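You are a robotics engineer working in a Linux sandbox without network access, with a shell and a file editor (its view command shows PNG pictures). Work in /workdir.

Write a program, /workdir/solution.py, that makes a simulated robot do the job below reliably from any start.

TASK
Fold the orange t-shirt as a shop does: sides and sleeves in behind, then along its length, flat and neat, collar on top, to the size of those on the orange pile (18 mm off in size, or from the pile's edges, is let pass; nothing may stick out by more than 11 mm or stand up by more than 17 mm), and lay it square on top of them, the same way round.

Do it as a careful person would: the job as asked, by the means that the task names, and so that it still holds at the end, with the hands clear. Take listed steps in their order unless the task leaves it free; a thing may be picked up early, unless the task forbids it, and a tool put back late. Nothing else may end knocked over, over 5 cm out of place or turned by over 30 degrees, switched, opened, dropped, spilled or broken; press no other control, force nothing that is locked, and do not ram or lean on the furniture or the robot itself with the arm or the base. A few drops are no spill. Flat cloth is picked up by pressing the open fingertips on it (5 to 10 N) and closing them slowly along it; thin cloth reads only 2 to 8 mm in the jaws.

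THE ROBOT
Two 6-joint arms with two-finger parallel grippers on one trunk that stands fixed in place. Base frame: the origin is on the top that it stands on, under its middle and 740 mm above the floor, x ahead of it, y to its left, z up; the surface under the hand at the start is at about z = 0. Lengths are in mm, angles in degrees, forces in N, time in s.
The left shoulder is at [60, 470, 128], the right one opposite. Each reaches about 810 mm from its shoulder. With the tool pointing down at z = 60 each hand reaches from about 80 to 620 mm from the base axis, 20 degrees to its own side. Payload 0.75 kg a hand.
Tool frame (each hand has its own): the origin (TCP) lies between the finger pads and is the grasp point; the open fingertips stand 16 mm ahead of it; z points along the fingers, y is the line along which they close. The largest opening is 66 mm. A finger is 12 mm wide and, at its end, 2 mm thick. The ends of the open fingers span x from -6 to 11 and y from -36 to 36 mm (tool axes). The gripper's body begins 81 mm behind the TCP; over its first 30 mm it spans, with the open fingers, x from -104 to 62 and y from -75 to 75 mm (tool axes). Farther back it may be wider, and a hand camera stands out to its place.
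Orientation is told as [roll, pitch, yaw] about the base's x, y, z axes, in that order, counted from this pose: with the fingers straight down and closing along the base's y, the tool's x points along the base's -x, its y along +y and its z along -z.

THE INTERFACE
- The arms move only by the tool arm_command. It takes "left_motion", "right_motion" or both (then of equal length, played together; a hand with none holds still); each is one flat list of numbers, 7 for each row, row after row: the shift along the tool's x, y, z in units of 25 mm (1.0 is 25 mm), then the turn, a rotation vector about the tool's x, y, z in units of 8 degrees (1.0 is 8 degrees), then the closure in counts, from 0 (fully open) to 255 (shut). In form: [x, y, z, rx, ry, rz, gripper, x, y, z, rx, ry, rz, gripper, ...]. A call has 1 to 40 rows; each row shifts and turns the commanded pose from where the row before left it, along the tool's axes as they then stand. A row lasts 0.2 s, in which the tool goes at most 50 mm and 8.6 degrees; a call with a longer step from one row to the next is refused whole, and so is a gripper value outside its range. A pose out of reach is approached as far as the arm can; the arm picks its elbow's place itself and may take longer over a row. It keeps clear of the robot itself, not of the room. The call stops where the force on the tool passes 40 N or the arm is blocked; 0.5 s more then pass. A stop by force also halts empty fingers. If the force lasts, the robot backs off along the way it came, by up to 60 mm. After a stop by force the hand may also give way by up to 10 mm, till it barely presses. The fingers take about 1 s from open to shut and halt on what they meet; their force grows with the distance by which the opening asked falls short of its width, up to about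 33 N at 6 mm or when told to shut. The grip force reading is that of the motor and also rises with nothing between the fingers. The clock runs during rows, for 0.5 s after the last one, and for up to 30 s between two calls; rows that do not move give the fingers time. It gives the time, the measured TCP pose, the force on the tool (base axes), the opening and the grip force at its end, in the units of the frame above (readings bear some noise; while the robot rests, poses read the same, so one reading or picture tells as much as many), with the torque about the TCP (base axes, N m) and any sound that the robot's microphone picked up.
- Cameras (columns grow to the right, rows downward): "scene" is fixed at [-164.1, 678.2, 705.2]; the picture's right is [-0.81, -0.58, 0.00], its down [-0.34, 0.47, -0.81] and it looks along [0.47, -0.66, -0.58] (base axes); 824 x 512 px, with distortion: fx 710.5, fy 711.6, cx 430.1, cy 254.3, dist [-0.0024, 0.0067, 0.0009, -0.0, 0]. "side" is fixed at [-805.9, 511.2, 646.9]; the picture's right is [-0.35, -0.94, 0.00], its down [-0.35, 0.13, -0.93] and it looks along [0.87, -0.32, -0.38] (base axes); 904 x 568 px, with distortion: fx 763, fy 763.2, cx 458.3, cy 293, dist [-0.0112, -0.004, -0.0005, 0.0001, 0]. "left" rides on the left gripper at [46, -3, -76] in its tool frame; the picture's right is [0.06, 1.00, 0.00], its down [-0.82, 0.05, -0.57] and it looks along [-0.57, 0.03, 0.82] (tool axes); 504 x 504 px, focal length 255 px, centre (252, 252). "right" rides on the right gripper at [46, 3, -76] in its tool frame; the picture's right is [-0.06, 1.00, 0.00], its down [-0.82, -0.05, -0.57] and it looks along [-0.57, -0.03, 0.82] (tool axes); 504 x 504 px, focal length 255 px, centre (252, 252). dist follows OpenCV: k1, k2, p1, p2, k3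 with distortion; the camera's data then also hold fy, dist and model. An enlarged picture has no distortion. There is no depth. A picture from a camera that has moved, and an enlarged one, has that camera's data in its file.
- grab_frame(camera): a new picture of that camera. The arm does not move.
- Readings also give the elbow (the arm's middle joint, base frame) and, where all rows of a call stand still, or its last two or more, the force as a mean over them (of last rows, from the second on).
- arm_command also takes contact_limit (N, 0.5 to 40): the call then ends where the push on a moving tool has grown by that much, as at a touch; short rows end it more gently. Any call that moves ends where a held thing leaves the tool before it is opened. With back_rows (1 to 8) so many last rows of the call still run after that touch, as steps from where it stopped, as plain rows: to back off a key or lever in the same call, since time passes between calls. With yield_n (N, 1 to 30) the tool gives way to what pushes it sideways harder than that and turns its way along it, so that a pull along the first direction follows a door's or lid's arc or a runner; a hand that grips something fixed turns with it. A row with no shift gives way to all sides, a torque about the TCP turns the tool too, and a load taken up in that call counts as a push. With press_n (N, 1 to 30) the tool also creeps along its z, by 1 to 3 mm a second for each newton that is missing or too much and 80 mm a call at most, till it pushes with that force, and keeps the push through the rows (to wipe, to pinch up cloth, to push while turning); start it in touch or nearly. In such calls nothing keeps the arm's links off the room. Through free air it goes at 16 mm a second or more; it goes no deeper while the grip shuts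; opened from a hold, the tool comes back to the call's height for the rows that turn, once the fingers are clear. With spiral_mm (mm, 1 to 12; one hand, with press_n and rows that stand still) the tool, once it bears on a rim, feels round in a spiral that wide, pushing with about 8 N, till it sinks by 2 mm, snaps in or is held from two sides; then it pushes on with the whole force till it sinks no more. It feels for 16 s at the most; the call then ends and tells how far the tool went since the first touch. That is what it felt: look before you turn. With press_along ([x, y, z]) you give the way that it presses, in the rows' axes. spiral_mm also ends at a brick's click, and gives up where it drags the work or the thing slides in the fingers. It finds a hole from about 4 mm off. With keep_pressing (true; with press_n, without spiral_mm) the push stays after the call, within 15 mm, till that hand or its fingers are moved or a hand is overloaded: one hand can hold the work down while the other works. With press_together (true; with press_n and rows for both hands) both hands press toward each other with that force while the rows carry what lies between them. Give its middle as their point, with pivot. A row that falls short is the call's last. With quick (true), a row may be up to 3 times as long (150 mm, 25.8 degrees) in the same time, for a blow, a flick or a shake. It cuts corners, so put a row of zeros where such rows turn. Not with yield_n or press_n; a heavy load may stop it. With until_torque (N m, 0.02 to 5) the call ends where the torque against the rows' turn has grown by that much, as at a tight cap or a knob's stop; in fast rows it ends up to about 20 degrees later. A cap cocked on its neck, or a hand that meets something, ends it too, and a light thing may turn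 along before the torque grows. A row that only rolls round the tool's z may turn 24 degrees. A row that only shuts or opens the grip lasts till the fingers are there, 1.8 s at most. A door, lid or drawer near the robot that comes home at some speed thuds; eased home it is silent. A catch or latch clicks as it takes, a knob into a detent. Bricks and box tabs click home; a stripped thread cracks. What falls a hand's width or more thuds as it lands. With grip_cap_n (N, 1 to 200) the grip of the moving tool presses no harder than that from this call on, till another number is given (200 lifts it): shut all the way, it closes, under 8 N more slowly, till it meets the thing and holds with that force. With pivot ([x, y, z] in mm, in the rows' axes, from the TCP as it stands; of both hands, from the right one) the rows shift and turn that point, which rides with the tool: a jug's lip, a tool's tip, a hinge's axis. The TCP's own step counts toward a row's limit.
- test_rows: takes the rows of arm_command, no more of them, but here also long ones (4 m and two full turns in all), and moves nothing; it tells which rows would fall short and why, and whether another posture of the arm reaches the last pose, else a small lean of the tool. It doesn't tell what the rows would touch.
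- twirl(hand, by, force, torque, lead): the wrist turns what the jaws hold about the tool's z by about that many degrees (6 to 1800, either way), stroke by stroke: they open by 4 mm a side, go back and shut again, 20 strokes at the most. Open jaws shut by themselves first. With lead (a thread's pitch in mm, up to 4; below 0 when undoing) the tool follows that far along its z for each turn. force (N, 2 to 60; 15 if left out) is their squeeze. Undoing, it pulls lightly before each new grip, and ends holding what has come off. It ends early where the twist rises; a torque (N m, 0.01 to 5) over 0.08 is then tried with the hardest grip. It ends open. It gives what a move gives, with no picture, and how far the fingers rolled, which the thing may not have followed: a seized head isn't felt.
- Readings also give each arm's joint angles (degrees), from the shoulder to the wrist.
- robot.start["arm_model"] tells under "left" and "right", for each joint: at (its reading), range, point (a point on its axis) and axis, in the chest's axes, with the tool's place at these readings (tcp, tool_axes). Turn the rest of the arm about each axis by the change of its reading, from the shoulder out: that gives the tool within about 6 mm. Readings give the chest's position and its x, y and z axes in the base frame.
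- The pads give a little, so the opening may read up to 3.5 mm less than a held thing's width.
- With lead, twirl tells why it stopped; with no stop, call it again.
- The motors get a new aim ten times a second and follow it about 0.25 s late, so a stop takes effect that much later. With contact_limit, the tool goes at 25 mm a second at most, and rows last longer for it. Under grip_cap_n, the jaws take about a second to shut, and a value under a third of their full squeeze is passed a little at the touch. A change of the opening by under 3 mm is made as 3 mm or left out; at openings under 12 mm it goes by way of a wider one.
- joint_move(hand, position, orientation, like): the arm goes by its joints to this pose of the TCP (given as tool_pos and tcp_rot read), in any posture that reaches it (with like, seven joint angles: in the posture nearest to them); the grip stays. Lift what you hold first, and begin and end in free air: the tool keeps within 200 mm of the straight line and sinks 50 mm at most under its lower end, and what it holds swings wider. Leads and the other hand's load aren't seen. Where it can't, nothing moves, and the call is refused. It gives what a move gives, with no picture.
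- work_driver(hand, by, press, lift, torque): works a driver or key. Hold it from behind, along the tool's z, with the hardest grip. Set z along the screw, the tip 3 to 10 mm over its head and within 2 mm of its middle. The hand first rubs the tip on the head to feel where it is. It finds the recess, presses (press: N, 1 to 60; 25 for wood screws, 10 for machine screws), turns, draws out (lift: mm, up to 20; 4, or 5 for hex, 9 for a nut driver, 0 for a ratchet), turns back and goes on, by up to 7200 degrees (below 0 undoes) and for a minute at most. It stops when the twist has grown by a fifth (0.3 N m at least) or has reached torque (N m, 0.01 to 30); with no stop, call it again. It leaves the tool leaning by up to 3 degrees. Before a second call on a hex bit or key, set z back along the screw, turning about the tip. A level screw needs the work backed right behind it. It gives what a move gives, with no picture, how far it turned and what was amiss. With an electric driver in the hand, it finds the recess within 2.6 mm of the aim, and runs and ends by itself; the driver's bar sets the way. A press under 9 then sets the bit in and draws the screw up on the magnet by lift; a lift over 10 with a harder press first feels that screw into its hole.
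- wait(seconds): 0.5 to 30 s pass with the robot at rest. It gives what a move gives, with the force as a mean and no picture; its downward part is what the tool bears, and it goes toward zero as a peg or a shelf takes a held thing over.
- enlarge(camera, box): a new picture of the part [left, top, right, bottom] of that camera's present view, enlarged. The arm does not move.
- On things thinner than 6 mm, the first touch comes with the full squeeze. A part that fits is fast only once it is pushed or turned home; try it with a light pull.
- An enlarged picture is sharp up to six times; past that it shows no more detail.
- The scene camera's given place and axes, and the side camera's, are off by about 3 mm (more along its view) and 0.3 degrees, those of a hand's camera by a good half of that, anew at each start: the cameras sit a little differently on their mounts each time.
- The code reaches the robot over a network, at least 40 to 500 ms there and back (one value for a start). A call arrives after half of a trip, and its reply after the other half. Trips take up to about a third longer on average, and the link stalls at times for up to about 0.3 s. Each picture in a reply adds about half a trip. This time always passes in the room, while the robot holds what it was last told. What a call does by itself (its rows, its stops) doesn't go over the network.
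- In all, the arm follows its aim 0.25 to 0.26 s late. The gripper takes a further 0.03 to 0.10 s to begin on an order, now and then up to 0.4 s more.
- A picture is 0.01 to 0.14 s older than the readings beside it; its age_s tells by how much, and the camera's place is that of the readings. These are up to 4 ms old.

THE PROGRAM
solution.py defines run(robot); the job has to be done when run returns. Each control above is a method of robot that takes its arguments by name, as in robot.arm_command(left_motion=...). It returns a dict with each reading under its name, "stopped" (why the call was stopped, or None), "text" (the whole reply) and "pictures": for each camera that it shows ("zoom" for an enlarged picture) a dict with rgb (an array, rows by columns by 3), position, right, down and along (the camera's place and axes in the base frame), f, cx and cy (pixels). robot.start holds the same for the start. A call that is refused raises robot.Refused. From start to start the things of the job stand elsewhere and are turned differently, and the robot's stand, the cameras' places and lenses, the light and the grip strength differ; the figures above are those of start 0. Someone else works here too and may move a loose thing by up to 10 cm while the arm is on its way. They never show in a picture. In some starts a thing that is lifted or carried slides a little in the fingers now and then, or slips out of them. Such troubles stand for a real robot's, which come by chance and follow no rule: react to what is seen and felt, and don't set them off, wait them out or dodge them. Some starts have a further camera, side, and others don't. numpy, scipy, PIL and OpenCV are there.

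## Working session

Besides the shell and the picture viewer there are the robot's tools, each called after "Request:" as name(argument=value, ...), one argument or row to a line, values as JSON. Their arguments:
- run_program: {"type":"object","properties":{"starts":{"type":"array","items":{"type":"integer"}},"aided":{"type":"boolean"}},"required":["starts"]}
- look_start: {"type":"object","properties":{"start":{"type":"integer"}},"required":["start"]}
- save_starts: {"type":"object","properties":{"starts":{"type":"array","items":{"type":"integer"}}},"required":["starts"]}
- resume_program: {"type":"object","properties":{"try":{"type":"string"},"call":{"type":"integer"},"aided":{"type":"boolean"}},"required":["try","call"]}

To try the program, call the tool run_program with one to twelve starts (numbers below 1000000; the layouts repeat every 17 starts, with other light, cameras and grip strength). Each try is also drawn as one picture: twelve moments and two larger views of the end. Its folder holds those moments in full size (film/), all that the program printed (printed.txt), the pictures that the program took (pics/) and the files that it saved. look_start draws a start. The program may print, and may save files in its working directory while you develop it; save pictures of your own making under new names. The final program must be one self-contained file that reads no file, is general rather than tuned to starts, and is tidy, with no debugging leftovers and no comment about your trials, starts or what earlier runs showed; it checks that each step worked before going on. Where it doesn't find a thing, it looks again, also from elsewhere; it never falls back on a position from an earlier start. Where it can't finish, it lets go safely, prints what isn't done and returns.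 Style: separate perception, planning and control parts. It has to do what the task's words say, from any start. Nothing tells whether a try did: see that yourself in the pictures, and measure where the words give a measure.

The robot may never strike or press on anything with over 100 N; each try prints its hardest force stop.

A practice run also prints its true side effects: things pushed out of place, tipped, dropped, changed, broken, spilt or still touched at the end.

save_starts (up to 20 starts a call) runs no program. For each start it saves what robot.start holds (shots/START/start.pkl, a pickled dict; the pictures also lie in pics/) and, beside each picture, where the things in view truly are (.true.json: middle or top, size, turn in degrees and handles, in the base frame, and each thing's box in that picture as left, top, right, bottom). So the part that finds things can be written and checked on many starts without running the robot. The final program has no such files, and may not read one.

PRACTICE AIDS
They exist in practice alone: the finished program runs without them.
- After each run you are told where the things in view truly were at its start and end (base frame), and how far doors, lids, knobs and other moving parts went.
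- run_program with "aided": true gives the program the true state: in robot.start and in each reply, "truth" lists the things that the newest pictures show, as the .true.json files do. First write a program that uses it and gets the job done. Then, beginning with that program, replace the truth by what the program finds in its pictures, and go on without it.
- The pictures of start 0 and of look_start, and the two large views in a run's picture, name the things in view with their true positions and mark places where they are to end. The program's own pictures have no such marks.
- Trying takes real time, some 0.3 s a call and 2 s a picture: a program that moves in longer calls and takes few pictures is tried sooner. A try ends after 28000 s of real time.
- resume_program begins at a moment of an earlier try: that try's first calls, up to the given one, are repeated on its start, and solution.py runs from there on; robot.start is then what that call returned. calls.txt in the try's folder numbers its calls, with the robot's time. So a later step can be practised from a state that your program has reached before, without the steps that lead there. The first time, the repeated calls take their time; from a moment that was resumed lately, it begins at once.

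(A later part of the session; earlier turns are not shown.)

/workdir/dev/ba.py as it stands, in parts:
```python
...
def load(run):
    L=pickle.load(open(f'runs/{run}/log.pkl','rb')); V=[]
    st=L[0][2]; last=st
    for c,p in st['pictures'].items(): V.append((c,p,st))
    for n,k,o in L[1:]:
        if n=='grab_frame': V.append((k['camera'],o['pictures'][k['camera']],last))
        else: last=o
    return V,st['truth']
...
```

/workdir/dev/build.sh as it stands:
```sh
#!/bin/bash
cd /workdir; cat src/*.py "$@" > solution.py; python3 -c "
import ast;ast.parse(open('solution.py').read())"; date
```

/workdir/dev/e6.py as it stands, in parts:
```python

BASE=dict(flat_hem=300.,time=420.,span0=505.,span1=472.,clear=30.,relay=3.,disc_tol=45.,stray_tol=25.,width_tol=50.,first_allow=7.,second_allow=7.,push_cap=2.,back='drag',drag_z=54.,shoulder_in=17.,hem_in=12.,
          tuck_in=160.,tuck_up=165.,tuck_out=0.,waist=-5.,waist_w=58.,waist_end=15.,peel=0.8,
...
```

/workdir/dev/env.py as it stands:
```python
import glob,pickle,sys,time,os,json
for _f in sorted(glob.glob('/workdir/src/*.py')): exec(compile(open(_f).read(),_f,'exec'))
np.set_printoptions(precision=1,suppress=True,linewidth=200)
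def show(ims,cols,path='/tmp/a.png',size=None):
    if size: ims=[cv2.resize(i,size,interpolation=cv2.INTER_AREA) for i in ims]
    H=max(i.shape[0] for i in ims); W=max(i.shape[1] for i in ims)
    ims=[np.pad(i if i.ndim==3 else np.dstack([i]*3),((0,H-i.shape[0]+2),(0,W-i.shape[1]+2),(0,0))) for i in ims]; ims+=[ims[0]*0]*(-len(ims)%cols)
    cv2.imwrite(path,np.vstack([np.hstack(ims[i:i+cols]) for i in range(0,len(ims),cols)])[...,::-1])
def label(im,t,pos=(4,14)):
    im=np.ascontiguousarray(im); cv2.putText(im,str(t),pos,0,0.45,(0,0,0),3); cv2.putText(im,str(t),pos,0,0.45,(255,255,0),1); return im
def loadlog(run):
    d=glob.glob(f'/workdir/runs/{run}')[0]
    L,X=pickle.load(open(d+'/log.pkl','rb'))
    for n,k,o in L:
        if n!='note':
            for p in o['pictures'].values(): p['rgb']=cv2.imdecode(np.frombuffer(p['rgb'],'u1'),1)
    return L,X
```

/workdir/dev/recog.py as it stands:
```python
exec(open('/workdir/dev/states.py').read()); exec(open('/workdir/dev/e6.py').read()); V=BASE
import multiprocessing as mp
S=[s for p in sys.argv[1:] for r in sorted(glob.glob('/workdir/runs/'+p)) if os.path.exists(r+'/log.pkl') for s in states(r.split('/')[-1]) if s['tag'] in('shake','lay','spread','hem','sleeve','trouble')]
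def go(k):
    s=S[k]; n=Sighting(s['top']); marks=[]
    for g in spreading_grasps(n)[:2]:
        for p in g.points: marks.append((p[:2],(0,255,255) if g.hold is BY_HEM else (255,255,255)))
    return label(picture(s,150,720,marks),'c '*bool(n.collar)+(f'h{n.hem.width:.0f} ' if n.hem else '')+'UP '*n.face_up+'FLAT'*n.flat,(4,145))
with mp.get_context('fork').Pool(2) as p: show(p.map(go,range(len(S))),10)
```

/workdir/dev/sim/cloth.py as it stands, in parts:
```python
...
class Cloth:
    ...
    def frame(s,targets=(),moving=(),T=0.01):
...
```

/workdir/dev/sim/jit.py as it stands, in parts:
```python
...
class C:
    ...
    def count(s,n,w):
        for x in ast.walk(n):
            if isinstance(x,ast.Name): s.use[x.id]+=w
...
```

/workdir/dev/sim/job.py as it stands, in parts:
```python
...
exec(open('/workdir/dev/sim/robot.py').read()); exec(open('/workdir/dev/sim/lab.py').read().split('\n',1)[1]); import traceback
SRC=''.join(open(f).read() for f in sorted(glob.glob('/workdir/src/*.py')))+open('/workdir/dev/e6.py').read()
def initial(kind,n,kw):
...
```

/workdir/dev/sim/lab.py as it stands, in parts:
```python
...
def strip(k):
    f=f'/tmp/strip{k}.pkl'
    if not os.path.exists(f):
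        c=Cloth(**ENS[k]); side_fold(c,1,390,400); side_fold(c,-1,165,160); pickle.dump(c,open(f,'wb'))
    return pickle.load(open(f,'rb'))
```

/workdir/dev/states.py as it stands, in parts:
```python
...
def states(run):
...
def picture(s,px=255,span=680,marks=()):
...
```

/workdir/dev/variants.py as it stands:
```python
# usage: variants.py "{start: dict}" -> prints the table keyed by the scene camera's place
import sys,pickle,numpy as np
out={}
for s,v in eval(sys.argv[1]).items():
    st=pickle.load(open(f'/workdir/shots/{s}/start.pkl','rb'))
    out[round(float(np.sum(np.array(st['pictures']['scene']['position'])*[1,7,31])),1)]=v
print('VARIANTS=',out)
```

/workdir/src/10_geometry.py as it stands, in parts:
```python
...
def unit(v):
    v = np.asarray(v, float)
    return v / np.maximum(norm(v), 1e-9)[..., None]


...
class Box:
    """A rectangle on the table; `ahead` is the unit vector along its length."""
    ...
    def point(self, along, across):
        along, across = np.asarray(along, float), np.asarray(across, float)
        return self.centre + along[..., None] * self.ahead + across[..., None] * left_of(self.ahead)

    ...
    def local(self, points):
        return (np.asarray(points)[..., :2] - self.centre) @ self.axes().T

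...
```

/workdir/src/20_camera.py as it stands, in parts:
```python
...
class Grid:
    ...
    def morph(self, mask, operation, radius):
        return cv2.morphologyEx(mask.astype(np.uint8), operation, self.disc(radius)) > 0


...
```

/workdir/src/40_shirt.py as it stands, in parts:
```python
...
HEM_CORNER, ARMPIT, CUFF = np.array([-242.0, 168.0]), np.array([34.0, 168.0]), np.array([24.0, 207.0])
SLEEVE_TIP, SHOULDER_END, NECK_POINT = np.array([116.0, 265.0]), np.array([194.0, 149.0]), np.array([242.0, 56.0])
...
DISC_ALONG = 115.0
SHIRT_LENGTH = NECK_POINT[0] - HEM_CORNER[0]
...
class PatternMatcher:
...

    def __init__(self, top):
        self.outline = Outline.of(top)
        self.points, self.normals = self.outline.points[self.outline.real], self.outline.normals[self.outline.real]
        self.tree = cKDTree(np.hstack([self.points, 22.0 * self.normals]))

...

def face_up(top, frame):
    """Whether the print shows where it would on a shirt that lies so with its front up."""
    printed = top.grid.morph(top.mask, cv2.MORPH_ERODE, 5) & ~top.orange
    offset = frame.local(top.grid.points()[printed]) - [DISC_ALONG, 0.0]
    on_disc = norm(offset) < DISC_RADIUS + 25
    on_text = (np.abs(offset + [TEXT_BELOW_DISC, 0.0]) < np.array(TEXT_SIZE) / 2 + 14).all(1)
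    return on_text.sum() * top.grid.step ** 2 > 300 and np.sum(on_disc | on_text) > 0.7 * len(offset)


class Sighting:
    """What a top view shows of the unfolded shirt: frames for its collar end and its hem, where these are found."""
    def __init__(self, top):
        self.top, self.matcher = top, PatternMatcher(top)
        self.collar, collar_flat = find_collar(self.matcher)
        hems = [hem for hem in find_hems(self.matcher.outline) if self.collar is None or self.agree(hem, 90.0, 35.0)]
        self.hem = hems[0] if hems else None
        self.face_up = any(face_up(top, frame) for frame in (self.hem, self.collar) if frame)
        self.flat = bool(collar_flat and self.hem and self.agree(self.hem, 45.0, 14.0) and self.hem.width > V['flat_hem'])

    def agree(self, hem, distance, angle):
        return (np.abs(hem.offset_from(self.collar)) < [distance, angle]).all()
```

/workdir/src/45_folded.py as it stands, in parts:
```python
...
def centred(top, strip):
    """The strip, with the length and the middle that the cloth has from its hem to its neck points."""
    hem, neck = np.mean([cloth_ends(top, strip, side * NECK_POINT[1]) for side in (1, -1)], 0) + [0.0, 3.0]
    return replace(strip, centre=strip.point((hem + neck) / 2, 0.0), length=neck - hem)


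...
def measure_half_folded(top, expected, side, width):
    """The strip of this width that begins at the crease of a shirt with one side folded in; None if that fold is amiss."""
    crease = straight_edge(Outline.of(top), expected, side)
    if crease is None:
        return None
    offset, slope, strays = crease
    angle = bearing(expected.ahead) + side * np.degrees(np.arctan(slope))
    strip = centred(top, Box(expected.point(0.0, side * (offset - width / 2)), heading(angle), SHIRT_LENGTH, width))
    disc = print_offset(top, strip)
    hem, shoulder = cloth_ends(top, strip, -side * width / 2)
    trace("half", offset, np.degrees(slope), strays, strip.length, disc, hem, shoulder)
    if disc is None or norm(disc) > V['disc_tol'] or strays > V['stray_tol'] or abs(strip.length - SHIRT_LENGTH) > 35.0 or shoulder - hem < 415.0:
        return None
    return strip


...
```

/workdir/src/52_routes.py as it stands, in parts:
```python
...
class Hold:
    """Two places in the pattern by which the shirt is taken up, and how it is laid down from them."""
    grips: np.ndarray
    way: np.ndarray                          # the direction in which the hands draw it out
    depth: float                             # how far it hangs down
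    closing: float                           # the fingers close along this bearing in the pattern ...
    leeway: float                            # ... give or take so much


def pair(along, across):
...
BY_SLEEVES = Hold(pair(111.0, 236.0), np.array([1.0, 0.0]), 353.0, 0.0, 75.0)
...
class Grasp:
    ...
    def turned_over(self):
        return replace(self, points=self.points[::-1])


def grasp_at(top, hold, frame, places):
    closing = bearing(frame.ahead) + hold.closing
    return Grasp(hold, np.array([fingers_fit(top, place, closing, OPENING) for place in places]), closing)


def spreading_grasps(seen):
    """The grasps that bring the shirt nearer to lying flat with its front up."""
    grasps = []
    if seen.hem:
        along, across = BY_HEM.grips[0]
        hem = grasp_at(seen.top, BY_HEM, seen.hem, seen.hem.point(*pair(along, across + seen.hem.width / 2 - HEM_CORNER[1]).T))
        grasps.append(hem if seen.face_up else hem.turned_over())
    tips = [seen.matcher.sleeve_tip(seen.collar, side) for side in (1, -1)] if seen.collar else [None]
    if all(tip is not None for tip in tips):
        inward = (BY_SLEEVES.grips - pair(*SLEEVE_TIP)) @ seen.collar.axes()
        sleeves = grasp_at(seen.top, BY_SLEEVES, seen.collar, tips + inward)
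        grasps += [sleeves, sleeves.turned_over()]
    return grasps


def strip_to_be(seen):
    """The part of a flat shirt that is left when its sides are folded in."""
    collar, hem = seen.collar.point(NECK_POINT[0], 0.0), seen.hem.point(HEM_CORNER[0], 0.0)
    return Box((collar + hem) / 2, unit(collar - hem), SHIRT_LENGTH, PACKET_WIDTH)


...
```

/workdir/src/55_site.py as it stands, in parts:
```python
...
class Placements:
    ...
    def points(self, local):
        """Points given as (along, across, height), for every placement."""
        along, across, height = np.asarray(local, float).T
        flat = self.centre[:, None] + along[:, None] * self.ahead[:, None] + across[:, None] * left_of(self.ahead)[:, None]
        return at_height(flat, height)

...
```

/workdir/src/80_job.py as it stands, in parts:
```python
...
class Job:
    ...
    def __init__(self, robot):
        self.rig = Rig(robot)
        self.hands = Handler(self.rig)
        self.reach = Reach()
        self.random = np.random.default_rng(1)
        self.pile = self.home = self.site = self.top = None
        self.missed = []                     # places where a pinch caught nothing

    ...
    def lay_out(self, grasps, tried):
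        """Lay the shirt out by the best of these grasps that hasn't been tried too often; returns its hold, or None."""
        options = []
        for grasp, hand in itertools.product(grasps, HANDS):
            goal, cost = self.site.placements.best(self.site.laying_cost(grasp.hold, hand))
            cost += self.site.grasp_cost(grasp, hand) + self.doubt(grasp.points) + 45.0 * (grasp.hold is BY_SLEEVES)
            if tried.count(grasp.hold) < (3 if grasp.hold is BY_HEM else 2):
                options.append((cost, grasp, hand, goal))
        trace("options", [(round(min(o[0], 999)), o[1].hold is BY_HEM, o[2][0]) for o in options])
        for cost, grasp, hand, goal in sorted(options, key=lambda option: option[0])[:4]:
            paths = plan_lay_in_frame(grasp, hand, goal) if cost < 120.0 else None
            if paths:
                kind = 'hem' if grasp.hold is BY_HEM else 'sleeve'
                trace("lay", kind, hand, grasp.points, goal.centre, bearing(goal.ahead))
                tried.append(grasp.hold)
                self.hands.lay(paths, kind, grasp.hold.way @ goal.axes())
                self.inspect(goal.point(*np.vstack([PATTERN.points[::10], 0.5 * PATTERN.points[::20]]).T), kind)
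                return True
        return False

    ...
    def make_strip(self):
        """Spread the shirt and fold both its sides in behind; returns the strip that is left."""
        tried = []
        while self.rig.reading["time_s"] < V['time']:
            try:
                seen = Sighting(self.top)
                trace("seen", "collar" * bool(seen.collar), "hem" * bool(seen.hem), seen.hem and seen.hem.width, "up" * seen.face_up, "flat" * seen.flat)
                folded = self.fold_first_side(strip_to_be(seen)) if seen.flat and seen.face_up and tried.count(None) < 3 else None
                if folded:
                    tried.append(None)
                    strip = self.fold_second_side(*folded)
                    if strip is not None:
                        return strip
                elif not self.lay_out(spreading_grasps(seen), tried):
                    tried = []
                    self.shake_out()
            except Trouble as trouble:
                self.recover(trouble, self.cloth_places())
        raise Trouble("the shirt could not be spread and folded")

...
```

View /tmp/a.png

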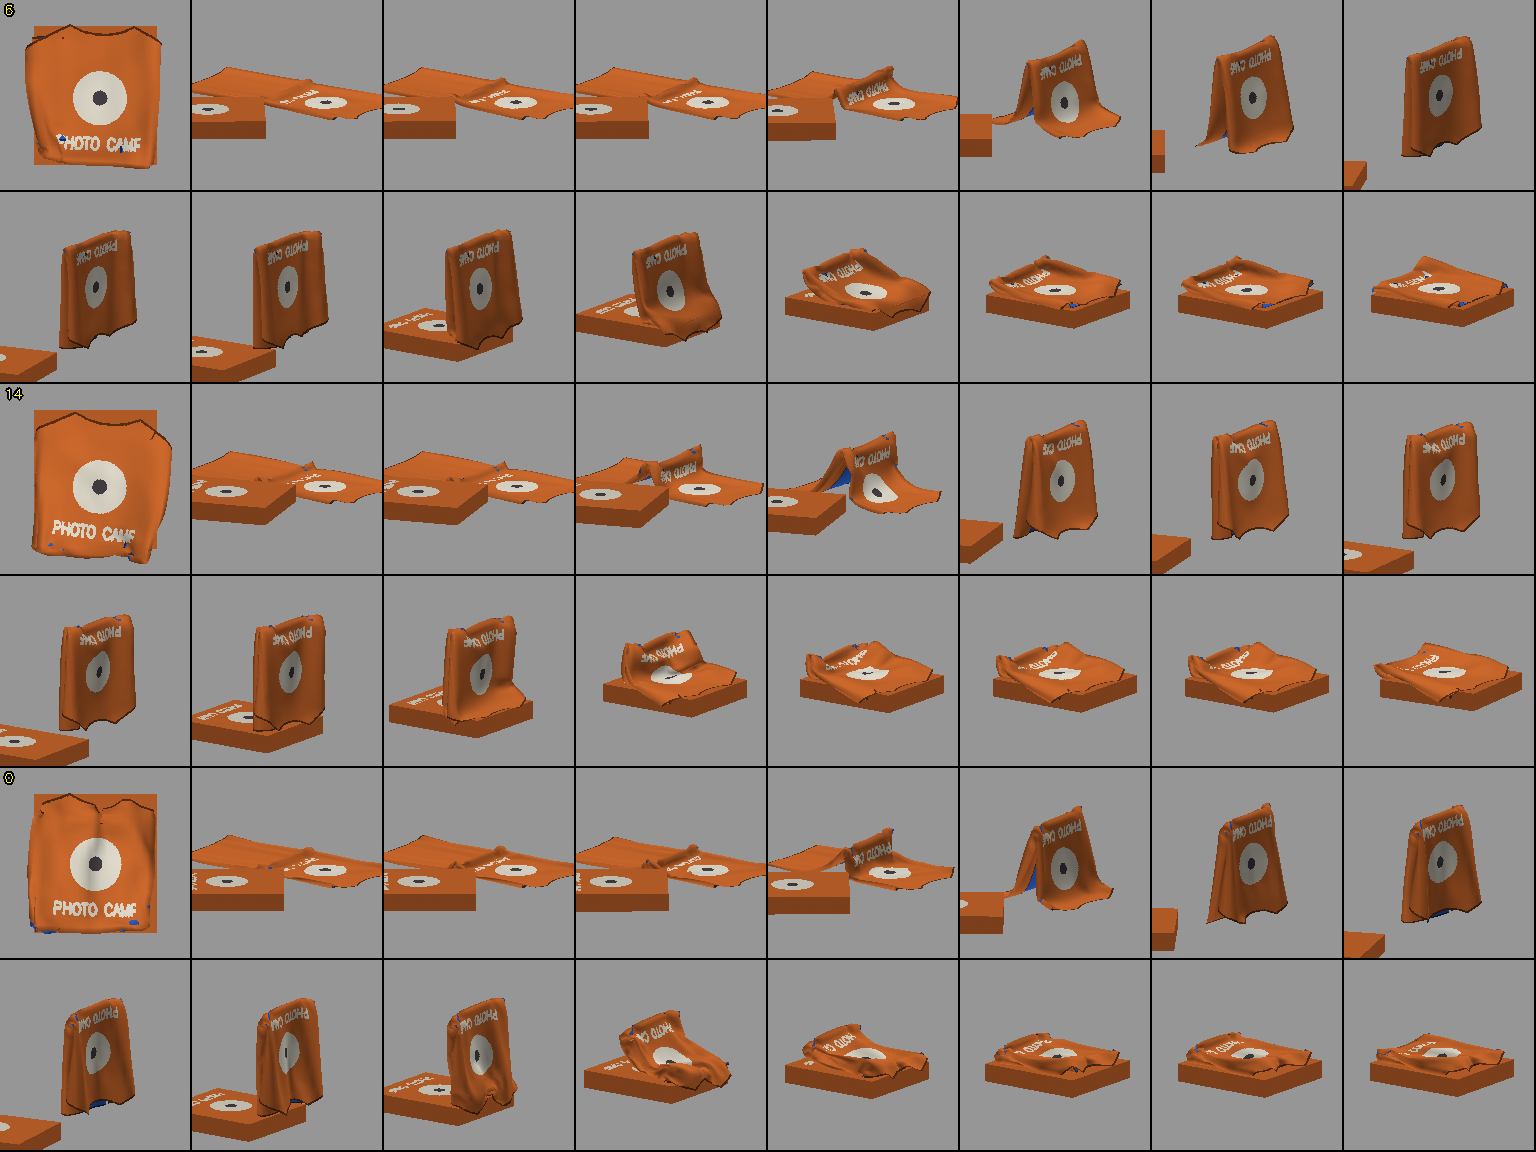

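```bash
cd /workdir; export OMP_NUM_THREADS=1; time VARS="[dict(waist_w=75.),dict(waist_w=88.),dict(waist_w=75.,waist_run=15.,waist_speed=25.),dict(waist_w=75.,waist_lean=40.,waist_z=16.),dict(waist_w=75.,peel=0.4,waist_taut=6.)]" timeout 570 python3 dev/sim/stack.py 6 14 0 1 9 3 2>&1 | cut -c1-300 | sed 's/{.*}//' | paste - - - - - -
```

```text
6  [-127,122,-112,116] 33	14  [-132,126,-136,122] 43	0  [-133,117,-115,138] 34	1  [-128,118,-123,124] 41	9  [-129,126,-121,114] 28	3  [-134,120,-107,152] 26
6  [-130,121,-147,134] 32	14  [-130,126,-139,136] 32	0  [-127,122,-119,138] 29	1  [-126,119,-138,155] 31	9  [-127,128,-117,123] 34	3  [-123,126,-110,115] 37
6  [-132,119,-117,119] 41	14  [-131,118,-138,122] 40	0  [-133,119,-111,129] 37	1  [-126,116,-117,131] 37	9  [-128,125,-117,114] 33	3  [-129,121,-119,143] 36
6  [-125,120,-138,127] 41	14  [-133,123,-134,113] 34	0  [-124,123,-118,110] 33	1  [-126,119,-128,115] 50	9  [-129,122,-119,117] 44	3  [-135,122,-103,142] 42
6  [-131,116,-138,121] 34	14  [-133,127,-143,132] 43	0  [-131,116,-121,129] 27	1  [-123,120,-139,114] 44	9  [-126,122,-117,124] 41	3  [-133,120,-124,132] 45
real	2m45.914s
user	4m52.052s
sys	0m7.552s
```

View /tmp/a.png

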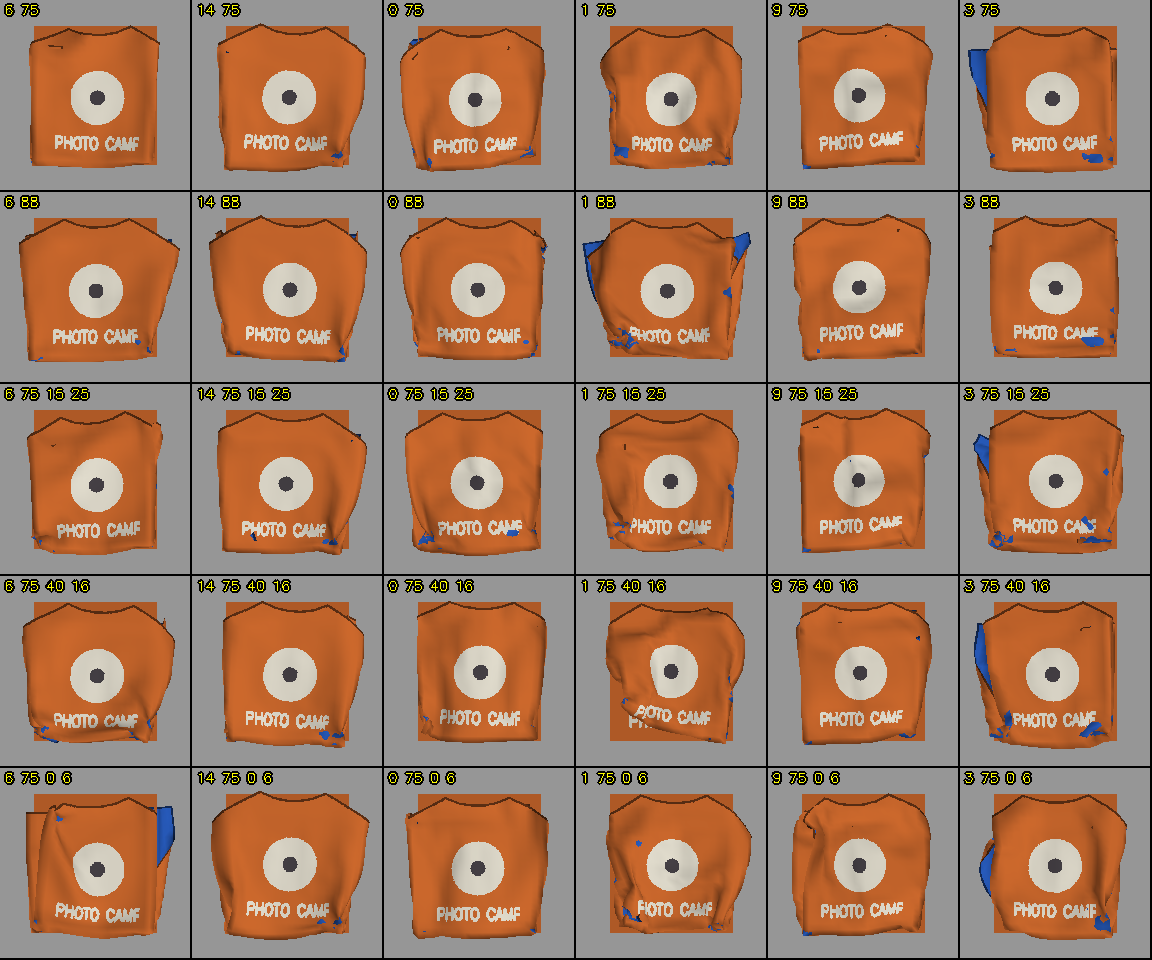

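```bash
cd /workdir; export OMP_NUM_THREADS=1; timeout 280 python3 dev/sim/job.py down 9 5 2>&1 | cut -c1-500; cut -c1-170 /tmp/job9.txt | head -50
```

```text
<string>:9: RuntimeWarning: invalid value encountered in cast
5 | ERROR Traceback (most recent call last):
  File "/workdir/dev/sim/job.py", line 26, in go
    try: j=G['Job'](r); j.run()
                        ~~~~~^^
  File "sol", line 2236, in run
  File "sol", line 2183, in make_strip
  File "sol", line 2084, in shake_out
  File "sol", line 2058, in pinch_a_corner
  File "sol", line 2045, in pinch_alone
  File "sol", line 1888, in pinch
  File "/workdir/dev/sim/job.py", line 19, in trace
    if time.time()-t0>150: raise RuntimeError('slow')
                           ^^^^^^^^^^^^^^^^^^^^^^^^^^
RuntimeError: slow
 | END 138 pile 0 0 [93,124,437,473] real 263

22 calib 100
22 pile [323,-437] 23 242 216 40
22 seen collar hem 333  flat
22 options [(999, True, 'l'), (999, True, 'r'), (999, False, 'l'), (48, False, 'r'), (47, False, 'l'), (999, False, 'r')]
22 lay plan sleeve 60 7 38
22 lay sleeve left [[457,333,0],[171,-37,0]] [450,0] 0
30 pinched left [2,-1,-2] 3 [-3,-3] 9 right [0,2,-2] 3 [-15,-11] 5
36 placed left [555,237,12] [0,0,0] [0,0] 0 right [555,-237,12] [0,0,0] [0,0] 0
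46 inspect sleeve 4
46 seen  hem 333  
46 options [(75, True, 'l'), (14, True, 'r')]
46 lay plan hem 60 48 -37
46 lay hem right [[227,-150,0],[227,152,0]] [402,80] 142
55 pinched right [1,2,-2] 3 [0,0] 10 left [1,-2,-2] 3 [0,0] 10
62 placed right [477,-175,12] [0,0,0] [-22,15] 0 left [668,74,12] [0,0,0] [35,-12] 0
73 inspect hem 4
73 seen collar hem 333  flat
73 options [(999, True, 'l'), (999, True, 'r'), (999, False, 'l'), (48, False, 'r'), (47, False, 'l'), (999, False, 'r')]
73 lay plan sleeve 60 8 42
73 lay sleeve left [[438,284,0],[190,4,0]] [450,0] 0
82 pinched left [2,-1,-2] 5 [-3,-3] 9 right [1,2,-2] 5 [-10,-11] 6
87 placed left [555,191,12] [0,0,0] [0,0] 0 right [555,-191,12] [0,0,0] [0,0] 0
98 inspect sleeve 4
98 seen  hem 332 up 
98 options [(17, True, 'l'), (69, True, 'r')]
98 lay plan hem 60 70 27
98 lay hem left [[225,173,0],[200,-127,0]] [354,-96] 23
106 pinched left [1,-2,-2] 3 [0,0] 10 right [1,2,-2] 3 [1,7] 6
114 placed left [95,-33,12] [0,0,0] [-27,-8] 0 right [215,-323,12] [0,0,0] [22,2] 0
```

```bash
cd /workdir; cut -c1-170 /tmp/job5.txt | grep -v "placed\|lay plan" | head -40; python3 - <<'E'
exec(open('/workdir/dev/env.py').read())
show(pickle.load(open('/tmp/job5.pkl','rb')),8)
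E
```

```text
21 calib 100
21 pile [274,269] -168 243 -9223372036854775808 40
21 seen collar hem 333  flat
21 options [(20, True, 'l'), (67, True, 'r'), (999, False, 'l'), (49, False, 'r'), (50, False, 'l'), (999, False, 'r')]
21 lay hem left [[425,172,0],[550,-71,0]] [306,-80] -8
29 pinched left [2,-2,-2] 3 [0,0] 10 right [2,2,-2] 3 [-1,22] 8
47 inspect hem 4
47 seen collar hem 330 up 
47 options [(23, True, 'l'), (999, True, 'r'), (46, False, 'l'), (999, False, 'r'), (999, False, 'l'), (46, False, 'r')]
47 lay hem left [[130,91,0],[87,-206,0]] [306,-80] -8
57 pinched left [0,-3,-2] 5 [-10,-24] 6 right [0,3,-2] 5 [-11,28] 11
75 inspect hem 4
75 seen collar hem 332 up 
75 options [(23, True, 'l'), (999, True, 'r'), (46, False, 'l'), (999, False, 'r'), (999, False, 'l'), (46, False, 'r')]
75 lay hem left [[122,97,0],[84,-202,0]] [306,-80] -8
86 pinched left [0,-3,-2] 5 [-15,-26] 11 right [0,3,-2] 5 [-13,31] 10
104 inspect hem 4
104 seen collar hem 325 up 
104 options [(46, False, 'l'), (999, False, 'r'), (999, False, 'l'), (46, False, 'r')]
104 lay sleeve right [[376,-251,0],[393,90,0]] [242,-96] -173
112 pinched right [2,1,-2] 5 [0,-4] 9 left [2,-2,-2] 8 [0,0] 10
129 inspect sleeve 4
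129 seen   None  
129 options []
138 pinched right [1,2,-2] 0 [-4,-1] 9
ERROR Traceback (most recent call last):
  File "/workdir/dev/sim/job.py", line 26, in go
    try: j=G['Job'](r); j.run()
                        ~~~~~^^
  File "sol", line 2236, in run
  File "sol", line 2183, in make_strip
  File "sol", line 2084, in shake_out
  File "sol", line 2058, in pinch_a_corner
  File "sol", line 2045, in pinch_alone
  File "sol", line 1888, in pinch
  File "/workdir/dev/sim/job.py", line 19, in trace
    if time.time()-t0>150: raise RuntimeError('slow')
                           ^^^^^^^^^^^^^^^^^^^^^^^^^^
RuntimeError: slow
```

View /tmp/a.png

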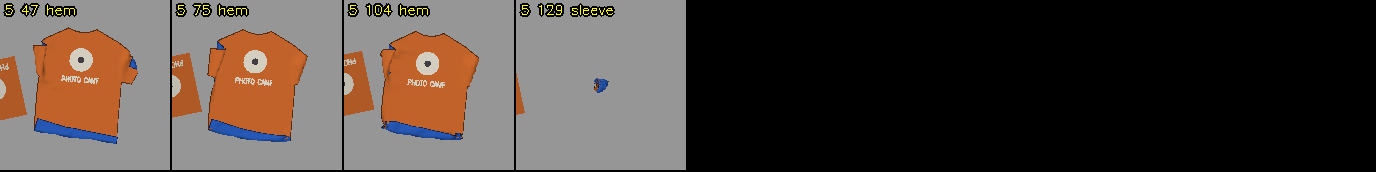

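```bash
cd /workdir; export OMP_NUM_THREADS=1; python3 - <<'E'
p='src/45_folded.py'; s=open(p).read()
s=s.replace('''    """The strip, with the length and the middle that the cloth has from its hem to its neck points."""''','''    """The strip, slid along till it ends at the cloth's neck points, with the length that the cloth has."""''')
s=s.replace("strip.point((hem + neck) / 2, 0.0)","strip.point(neck - NECK_POINT[0], 0.0)").replace("abs(strip.length - SHIRT_LENGTH) > 35.0","abs(strip.length - SHIRT_LENGTH) > V['length_tol']").replace("shoulder - hem < 415.0","shoulder - hem < 395.0")
open(p,'w').write(s)
p='src/52_routes.py'; s=open(p).read()
s=s.replace("    return Box((collar + hem) / 2, unit(collar - hem), SHIRT_LENGTH, PACKET_WIDTH)","    return Box(collar - NECK_POINT[0] * unit(collar - hem), unit(collar - hem), SHIRT_LENGTH, PACKET_WIDTH)")
s=s.replace('''    closing: float

    def pinches''','''    closing: float
    face_up: bool                            # how the shirt should lie after it is laid by this grasp

    def pinches''')
s=s.replace("replace(self, points=self.points[::-1])","replace(self, points=self.points[::-1], face_up=not self.face_up)")
s=s.replace("def grasp_at(top, hold, frame, places):","def grasp_at(top, hold, frame, places, face_up=True):").replace("for place in places]), closing)","for place in places]), closing, face_up)")
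s=s.replace("- HEM_CORNER[1]).T))\n","- HEM_CORNER[1]).T),\n                       seen.face_up)\n").replace("seen.collar, tips + inward)","seen.collar, tips + inward, seen.face_up)")
open(p,'w').write(s)
p='src/40_shirt.py'; s=open(p).read()
s=s.replace('''def face_up(top, frame):
    """Whether the print shows where it would on a shirt that lies so with its front up."""
    printed = top.grid.morph(top.mask, cv2.MORPH_ERODE, 5) & ~top.orange
    offset = frame.local(top.grid.points()[printed]) - [DISC_ALONG, 0.0]
''','''def face_up(top, frame, presumed):
    """Whether the print shows where it would on a shirt that lies so with its front up; as presumed if none shows."""
    printed = top.grid.morph(top.mask, cv2.MORPH_ERODE, 5) & ~top.orange
    offset = frame.local(top.grid.points()[printed]) - [DISC_ALONG, 0.0]
    if len(offset) * top.grid.step ** 2 < 200:
        return presumed
''')
s=s.replace("def __init__(self, top):\n        self.top, self.matcher","def __init__(self, top, presumed_up=False):\n        self.top, self.matcher")
s=s.replace("any(face_up(top, frame) for","any(face_up(top, frame, presumed_up and not collar_flat) for")
s=s.replace("self.agree(self.hem, 45.0, 14.0)","self.agree(self.hem, 58.0, 14.0)")
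open(p,'w').write(s)
p='src/80_job.py'; s=open(p).read()
s=s.replace('''hasn't been tried too often; returns its hold, or None."""''','''hasn't been tried too often; returns it, or None."""''')
s=s.replace("tried.count(grasp.hold) <","sum(done.hold is grasp.hold for done in tried) <").replace("                tried.append(grasp.hold)\n","                tried.append(grasp)\n")
s=s.replace('''        tried = []
        while''','''        tried, folds = [], 0
        while''').replace("seen = Sighting(self.top)","seen = Sighting(self.top, bool(tried) and tried[-1].face_up)").replace("and tried.count(None) < 3 else","and folds < 3 else").replace("tried.append(None)","folds += 1").replace('''                    tried = []
''','''                    tried, folds = [], 0
''').replace("hasn't been tried too often; returns it, or None.","hasn't been tried too often; returns whether one was feasible.")
s=s.replace("+ 45.0 * (grasp.hold is BY_SLEEVES)","+ 45.0 * (grasp.hold is BY_SLEEVES) + 2.0 * (not grasp.face_up)")
open(p,'w').write(s)
p='dev/e6.py'; s=open(p).read(); s=s.replace("width_tol=50.,","width_tol=50.,length_tol=55.,").replace("time=420.","time=340."); open(p,'w').write(s)
E
timeout 280 python3 dev/sim/job.py down 9 5 2>&1 | cut -c1-500; grep -h "seen\|options" /tmp/job9.txt /tmp/job5.txt | cut -c1-150; python3 dev/recog.py '012*'
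```

```text
<string>:9: RuntimeWarning: invalid value encountered in cast
5 | RESULT [-122,121,-108,109] 32 | END 137 pile 0 0 [-122,120,-107,110] real 58
9 | RESULT [-127,129,-112,112] 34 | END 202 pile 19 0 [-134,122,-119,106] real 65
22 seen collar hem 333  flat
22 options [(999, True, 'l'), (999, True, 'r'), (999, False, 'l'), (50, False, 'r'), (47, False, 'l'), (999, False, 'r')]
46 seen  hem 333 up 
46 options [(17, True, 'l'), (72, True, 'r')]
74 seen collar hem 336 up flat
74 first options [(15, 1, 'l', False), (365, 1, 'l', True), (26, 1, 'r', False), (384, 1, 'r', True), (999, -1, 'l', False), (999, -1, 'l', True), (99
21 seen collar hem 333  flat
21 options [(20, True, 'l'), (67, True, 'r'), (999, False, 'l'), (51, False, 'r'), (50, False, 'l'), (999, False, 'r')]
47 seen collar hem 330 up flat
47 first options [(20, 1, 'l', False), (415, 1, 'l', True), (16, 1, 'r', False), (411, 1, 'r', True), (999, -1, 'l', False), (999, -1, 'l', True), (99
```

```bash
cd /workdir; cat > /tmp/mk.py <<'E'
S=[{},dict(side_stroke=25.,side_open=20.,side_z=10.),dict(side_lean=35.,side_stroke=20.,side_open=20.,side_z=10.),dict(side_open=40.,side_z=5.)]
H=[{},dict(hem_lean=0.,hem_stroke=35.,hem_open=20.,hem_z=7.),dict(hem_lean=45.,hem_stroke=30.,hem_open=20.,hem_z=8.)]
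W=[dict(waist_open=36.),dict(waist_lean=35.,waist_stroke=25.,waist_z=18.),dict(waist_stroke=30.,waist_z=20.,waist_w=48.),dict(waist_lean=35.,waist_open=36.,waist_z=18.,waist_w=70.)]
out={}
for k,s in enumerate([0,1,3,4,5,6,8,9,12,13,14,15]):
    out[s]={**S[k%4],**H[k%3],**W[(k+k//4)%4],'back':'push' if s in(0,8,15) else 'drag'}
print(out)
E
python3 dev/variants.py "$(python3 /tmp/mk.py)" > /tmp/var.py; dev/build.sh dev/rec.py /tmp/var.py dev/e6.py; wc solution.py
```

```text
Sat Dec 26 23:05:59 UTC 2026
  2310  13700 121439 solution.py
```

Request:
run_program(
  starts=[0,1,3,4,5,6,8,9,12,13,14,15],
  aided=true,
)

```text
start 0: the program ran to its end; ended at 344 s after 148 calls; force stops 0; side effects: none; picture: runs/014_start0/film.png
truly, at the start (base frame, mm): orange t-shirt middle [161.0, 112.0, 30.0], its own corners (two of the hem, then the upper outer ends) [[84.0, 135.0, 2.0], [149.0, 83.0, 4.0], [147.0, 26.0, 1.0], [109.0, 203.0, 1.0]], the middle of its top edge [260.0, 84.0, 9.0], 18% lying open; folded orange t-shirt middle [115.0, -216.0, 31.0], turned -113.0 degrees; folded orange t-shirt middle [121.0, -223.0, 10.0], turned -116.0 degrees
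truly, at the end (base frame, mm): orange t-shirt middle [368.0, 94.0, 7.0], its own corners (two of the hem, then the upper outer ends) [[453.0, 365.0, 28.0], [260.0, 111.0, 6.0], [532.0, -140.0, 7.0], [152.0, 199.0, 7.0]], the middle of its top edge [273.0, -55.0, 4.0], 60% lying open
gave up the shirt could not be spread and folded
real 3210

start 1: the program ran to its end; ended at 352 s after 145 calls; force stops 0; side effects: none; picture: runs/014_start1/film.png
truly, at the start (base frame, mm): orange t-shirt middle [164.0, 128.0, 30.0], its own corners (two of the hem, then the upper outer ends) [[195.0, 53.0, 2.0], [194.0, 136.0, 4.0], [240.0, 170.0, 1.0], [126.0, 30.0, 1.0]], the middle of its top edge [124.0, 222.0, 9.0], 18% lying open; folded orange t-shirt middle [524.0, 236.0, 31.0], turned 59.0 degrees; folded orange t-shirt middle [513.0, 244.0, 10.0], turned 56.0 degrees
truly, at the end (base frame, mm): orange t-shirt middle [312.0, -7.0, 4.0], its own corners (two of the hem, then the upper outer ends) [[420.0, -284.0, -11.0], [608.0, -18.0, 2.0], [330.0, 201.0, 1.0], [57.0, -158.0, 7.0]], the middle of its top edge [135.0, 118.0, 2.0], 95% lying open
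gave up the shirt could not be spread and folded
real 3130

start 3: the program ran to its end; ended at 368 s after 161 calls; force stops 0; side effects: none; picture: runs/014_start3/film.png
truly, at the start (base frame, mm): orange t-shirt middle [203.0, 219.0, 30.0], its own corners (two of the hem, then the upper outer ends) [[262.0, 165.0, 2.0], [226.0, 240.0, 4.0], [253.0, 290.0, 1.0], [211.0, 115.0, 1.0]], the middle of its top edge [126.0, 287.0, 9.0], 17% lying open; folded orange t-shirt middle [499.0, 359.0, 31.0], turned 63.0 degrees; folded orange t-shirt middle [488.0, 367.0, 10.0], turned 61.0 degrees
truly, at the end (base frame, mm): orange t-shirt middle [313.0, 90.0, 5.0], its own corners (two of the hem, then the upper outer ends) [[423.0, -160.0, 2.0], [599.0, 139.0, 2.0], [349.0, 316.0, 4.0], [88.0, -69.0, 3.0]], the middle of its top edge [118.0, 191.0, 3.0], 90% lying open
gave up the shirt could not be spread and folded
real 3425

start 4: the program ran to its end; ended at 398 s after 167 calls; force stops 0; side effects: none; picture: runs/014_start4/film.png
truly, at the start (base frame, mm): orange t-shirt middle [194.0, 106.0, 30.0], its own corners (two of the hem, then the upper outer ends) [[259.0, 60.0, 2.0], [214.0, 129.0, 4.0], [235.0, 182.0, 1.0], [214.0, 3.0, 1.0]], the middle of its top edge [110.0, 164.0, 9.0], 18% lying open; folded orange t-shirt middle [416.0, 351.0, 31.0], turned 32.0 degrees; folded orange t-shirt middle [420.0, 367.0, 10.0], turned 30.0 degrees
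truly, at the end (base frame, mm): orange t-shirt middle [376.0, 21.0, 7.0], its own corners (two of the hem, then the upper outer ends) [[398.0, -272.0, 2.0], [295.0, 3.0, 2.0], [596.0, 219.0, 5.0], [130.0, -11.0, 1.0]], the middle of its top edge [323.0, 195.0, 8.0], 64% lying open
gave up the shirt could not be spread and folded
real 3752

start 5: the program ran to its end; ended at 337 s after 184 calls; force stops 0; side effects: none; picture: runs/014_start5/film.png
truly, at the start (base frame, mm): orange t-shirt middle [213.0, -14.0, 30.0], its own corners (two of the hem, then the upper outer ends) [[285.0, -49.0, 2.0], [229.0, 12.0, 4.0], [241.0, 68.0, 1.0], [250.0, -112.0, 1.0]], the middle of its top edge [120.0, 30.0, 9.0], 18% lying open; folded orange t-shirt middle [273.0, 269.0, 31.0], turned 102.0 degrees; folded orange t-shirt middle [260.0, 267.0, 10.0], turned 99.0 degrees
truly, at the end (base frame, mm): orange t-shirt middle [261.0, 254.0, 54.0], its own corners (two of the hem, then the upper outer ends) [[203.0, 128.0, 28.0], [141.0, 306.0, 39.0], [156.0, 312.0, 47.0], [184.0, 184.0, 42.0]], the middle of its top edge [158.0, 216.0, 42.0], 31% lying open; folded orange t-shirt middle [271.0, 253.0, 31.0], turned 104.0 degrees; folded orange t-shirt middle [258.0, 254.0, 10.0], turned 102.0 degrees
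real 3078

start 6: the program ran to its end; ended at 377 s after 167 calls; force stops 1, the hardest at 44 N; side effects: camp pile was pushed out of place; picture: runs/014_start6/film.png
truly, at the start (base frame, mm): orange t-shirt middle [170.0, 101.0, 30.0], its own corners (two of the hem, then the upper outer ends) [[188.0, 23.0, 2.0], [200.0, 105.0, 4.0], [251.0, 131.0, 1.0], [117.0, 10.0, 1.0]], the middle of its top edge [145.0, 200.0, 9.0], 18% lying open; folded orange t-shirt middle [504.0, 395.0, 31.0], turned 66.0 degrees; folded orange t-shirt middle [494.0, 404.0, 10.0], turned 64.0 degrees
truly, at the end (base frame, mm): orange t-shirt middle [303.0, -9.0, 22.0], its own corners (two of the hem, then the upper outer ends) [[341.0, -9.0, 2.0], [262.0, 78.0, 2.0], [289.0, 108.0, 1.0], [253.0, -19.0, 1.0]], the middle of its top edge [299.0, 48.0, 2.0], 26% lying open; folded orange t-shirt middle [494.0, 132.0, 31.0], turned 60.0 degrees; folded orange t-shirt middle [479.0, 134.0, 10.0], turned 62.0 degrees
gave up the arms were stopped on their way
real 3343

start 8: the program ran to its end; ended at 352 s after 161 calls; force stops 0; side effects: none; picture: runs/014_start8/film.png
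truly, at the start (base frame, mm): orange t-shirt middle [288.0, -97.0, 30.0], its own corners (two of the hem, then the upper outer ends) [[369.0, -98.0, 2.0], [292.0, -67.0, 4.0], [279.0, -11.0, 1.0], [364.0, -170.0, 1.0]], the middle of its top edge [186.0, -97.0, 9.0], 18% lying open; folded orange t-shirt middle [224.0, 268.0, 31.0], turned 103.0 degrees; folded orange t-shirt middle [211.0, 266.0, 10.0], turned 100.0 degrees
truly, at the end (base frame, mm): orange t-shirt middle [364.0, -98.0, 8.0], its own corners (two of the hem, then the upper outer ends) [[296.0, -48.0, 2.0], [509.0, 113.0, 17.0], [156.0, 49.0, 7.0], [453.0, -362.0, 12.0]], the middle of its top edge [231.0, -224.0, 2.0], 63% lying open
gave up the shirt could not be spread and folded
real 3382

start 9: the program ran to its end; ended at 350 s after 151 calls; force stops 0; side effects: none; picture: runs/014_start9/film.png
truly, at the start (base frame, mm): orange t-shirt middle [350.0, -129.0, 30.0], its own corners (two of the hem, then the upper outer ends) [[284.0, -83.0, 2.0], [329.0, -152.0, 4.0], [309.0, -205.0, 1.0], [328.0, -26.0, 1.0]], the middle of its top edge [434.0, -186.0, 9.0], 18% lying open; folded orange t-shirt middle [323.0, -436.0, 31.0], turned -67.0 degrees; folded orange t-shirt middle [336.0, -437.0, 10.0], turned -70.0 degrees
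truly, at the end (base frame, mm): orange t-shirt middle [346.0, -91.0, 4.0], its own corners (two of the hem, then the upper outer ends) [[186.0, -355.0, 5.0], [65.0, -43.0, 16.0], [371.0, 93.0, 1.0], [515.0, -213.0, 1.0]], the middle of its top edge [546.0, -2.0, 2.0], 93% lying open
gave up the shirt could not be spread and folded
real 3280

start 12: the program ran to its end; ended at 338 s after 178 calls; force stops 0; side effects: camp pile was pushed out of place; picture: runs/014_start12/film.png
truly, at the start (base frame, mm): orange t-shirt middle [251.0, 93.0, 30.0], its own corners (two of the hem, then the upper outer ends) [[285.0, 20.0, 2.0], [281.0, 103.0, 4.0], [325.0, 138.0, 1.0], [217.0, -6.0, 1.0]], the middle of its top edge [208.0, 186.0, 9.0], 18% lying open; folded orange t-shirt middle [335.0, 434.0, 31.0], turned 53.0 degrees; folded orange t-shirt middle [326.0, 445.0, 10.0], turned 50.0 degrees
truly, at the end (base frame, mm): orange t-shirt middle [501.0, 174.0, 59.0], its own corners (two of the hem, then the upper outer ends) [[379.0, 134.0, 43.0], [497.0, 240.0, 43.0], [454.0, 298.0, 33.0], [406.0, 215.0, 49.0]], the middle of its top edge [401.0, 217.0, 48.0], 27% lying open; folded orange t-shirt middle [505.0, 165.0, 31.0], turned 51.0 degrees; folded orange t-shirt middle [495.0, 178.0, 10.0], turned 49.0 degrees
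gave up the pile isn't seen
real 3001

start 13: the program ran to its end; ended at 355 s after 148 calls; force stops 0; side effects: none; picture: runs/014_start13/film.png
truly, at the start (base frame, mm): orange t-shirt middle [262.0, 89.0, 30.0], its own corners (two of the hem, then the upper outer ends) [[184.0, 107.0, 2.0], [252.0, 60.0, 4.0], [254.0, 3.0, 1.0], [203.0, 176.0, 1.0]], the middle of its top edge [362.0, 69.0, 9.0], 18% lying open; folded orange t-shirt middle [179.0, -212.0, 31.0], turned -94.0 degrees; folded orange t-shirt middle [188.0, -224.0, 10.0], turned -97.0 degrees
truly, at the end (base frame, mm): orange t-shirt middle [179.0, -194.0, 53.0], its own corners (two of the hem, then the upper outer ends) [[267.0, -135.0, 44.0], [238.0, -299.0, 29.0], [225.0, -250.0, 52.0], [248.0, -143.0, 51.0]], the middle of its top edge [323.0, -205.0, 39.0], 33% lying open; folded orange t-shirt middle [171.0, -186.0, 31.0], turned -93.0 degrees; folded orange t-shirt middle [180.0, -199.0, 10.0], turned -96.0 degrees
real 2861

start 14: the program ran to its end; ended at 399 s after 193 calls; force stops 0; side effects: none; picture: runs/014_start14/film.png
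truly, at the start (base frame, mm): orange t-shirt middle [196.0, 163.0, 30.0], its own corners (two of the hem, then the upper outer ends) [[256.0, 110.0, 2.0], [219.0, 183.0, 4.0], [245.0, 234.0, 1.0], [205.0, 58.0, 1.0]], the middle of its top edge [118.0, 229.0, 9.0], 18% lying open; folded orange t-shirt middle [513.0, 423.0, 31.0], turned 24.0 degrees; folded orange t-shirt middle [514.0, 433.0, 10.0], turned 21.0 degrees
truly, at the end (base frame, mm): orange t-shirt middle [495.0, 462.0, 48.0], its own corners (two of the hem, then the upper outer ends) [[393.0, 433.0, 42.0], [532.0, 521.0, 43.0], [552.0, 548.0, 13.0], [398.0, 471.0, 44.0]], the middle of its top edge [458.0, 580.0, 36.0], 32% lying open; folded orange t-shirt middle [522.0, 398.0, 31.0], turned 23.0 degrees; folded orange t-shirt middle [523.0, 412.0, 10.0], turned 21.0 degrees
real 3221

start 15: the program ran to its end; ended at 37 s after 22 calls; force stops 0; side effects: camp tee is still touched; picture: runs/014_start15/film.png
truly, at the start (base frame, mm): orange t-shirt middle [322.0, -68.0, 30.0], its own corners (two of the hem, then the upper outer ends) [[243.0, -57.0, 2.0], [315.0, -98.0, 4.0], [321.0, -155.0, 1.0], [257.0, 14.0, 1.0]], the middle of its top edge [424.0, -81.0, 9.0], 18% lying open; folded orange t-shirt middle [304.0, -410.0, 31.0], turned -69.0 degrees; folded orange t-shirt middle [317.0, -409.0, 10.0], turned -72.0 degrees
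truly, at the end (base frame, mm): orange t-shirt middle [321.0, -67.0, 30.0], its own corners (two of the hem, then the upper outer ends) [[242.0, -55.0, 2.0], [314.0, -98.0, 4.0], [321.0, -155.0, 1.0], [263.0, 16.0, 1.0]], the middle of its top edge [424.0, -80.0, 9.0], 18% lying open; folded orange t-shirt middle [304.0, -410.0, 31.0], turned -69.0 degrees; folded orange t-shirt middle [317.0, -409.0, 10.0], turned -72.0 degrees
([steps, np.round(self.closure[hand] + share * (goal - self.closure[hand]))])
           ~~~~~~~~~^^^^^^^^^^^^^^^^^^^^^^^^^^^^^^^^^^^^^^^^^^^^^^^^^^^^^^^^^^^^^^^^^^^^^^^^^^^^^^^^^^^^^^^^^^^^^^^^^^^^
                      for hand, goal in closures.items()})
                      ^^^^^^^^^^^^^^^^^^^^^^^^^^^^^^^^^^^^
  File "solution.py", line 1747, in send
    self.reading = self.robot.arm_command(**motions, **options)
                   ~~~~~~~~~~~~~~~~~~~~~~^^^^^^^^^^^^^^^^^^^^^^
  File "solution.py", line 2258, in call
    t=_time.time(); o=getattr(s._r,name)(**k); dt=_time.time()-t
                      ~~~~~~~~~~~~~~~~~~^^^^^
           ~~~~~~~~~~~~^^
Refused: the controller broke the call off; the robot may have moved

real 607
```

```bash
cd /workdir; export OMP_NUM_THREADS=1; tail -5 runs/014_start15/trace.txt | cut -c1-300; tail -3 runs/014_start15/calls.txt | cut -c1-400; cat > dev/seq.py <<'E'
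# usage: seq.py px run-globs : all inspections in rows
exec(open('/workdir/dev/states.py').read()); import multiprocessing as mp
px=int(sys.argv[1]); runs=[r.split('/')[-1] for p in sys.argv[2:] for r in sorted(glob.glob('/workdir/runs/'+p),key=lambda r:int(r.split('start')[1]))]
def go(r): return [picture({**s,'run':r.split('start')[1]},px,720) for s in states(r) if s['tag']!='tail' and s['top'].mask.sum()>100]
with mp.get_context('fork').Pool(2) as p: R=[r for r in p.map(go,runs,1) if r]
n=1560//(px+2); show([r[k] if k<len(r) else r[0]*0 for r in R for k in range(-(-len(r)//n)*n)],n)
E
python3 dev/seq.py 170 014_start0 014_start1 014_start3 014_start4 014_start8 014_start9
```

```text
# seen   None  
# options []
19 arm_command rows=11 t=27.4 real=5 {'quick': True} l:[244.7, 8.9, 80.8] F[-5.1, 9.6, -0.8] g33.0 r:[325.9, -457.9, 259.4] F[-5.3, -0.3, -4.4] g66.0
20 arm_command rows=3 t=28.6 real=5 {} l:[248.1, 5.3, 47.9] F[1.5, -1.5, 3.0] g33.0
21 arm_command rows=4 t=30.0 real=25 {} l:[246.6, 7.7, 24.6] F[3.3, -3.7, 10.9] g33.0
19 27.4 s arm_command
20 28.6 s arm_command
21 30.0 s arm_command
```

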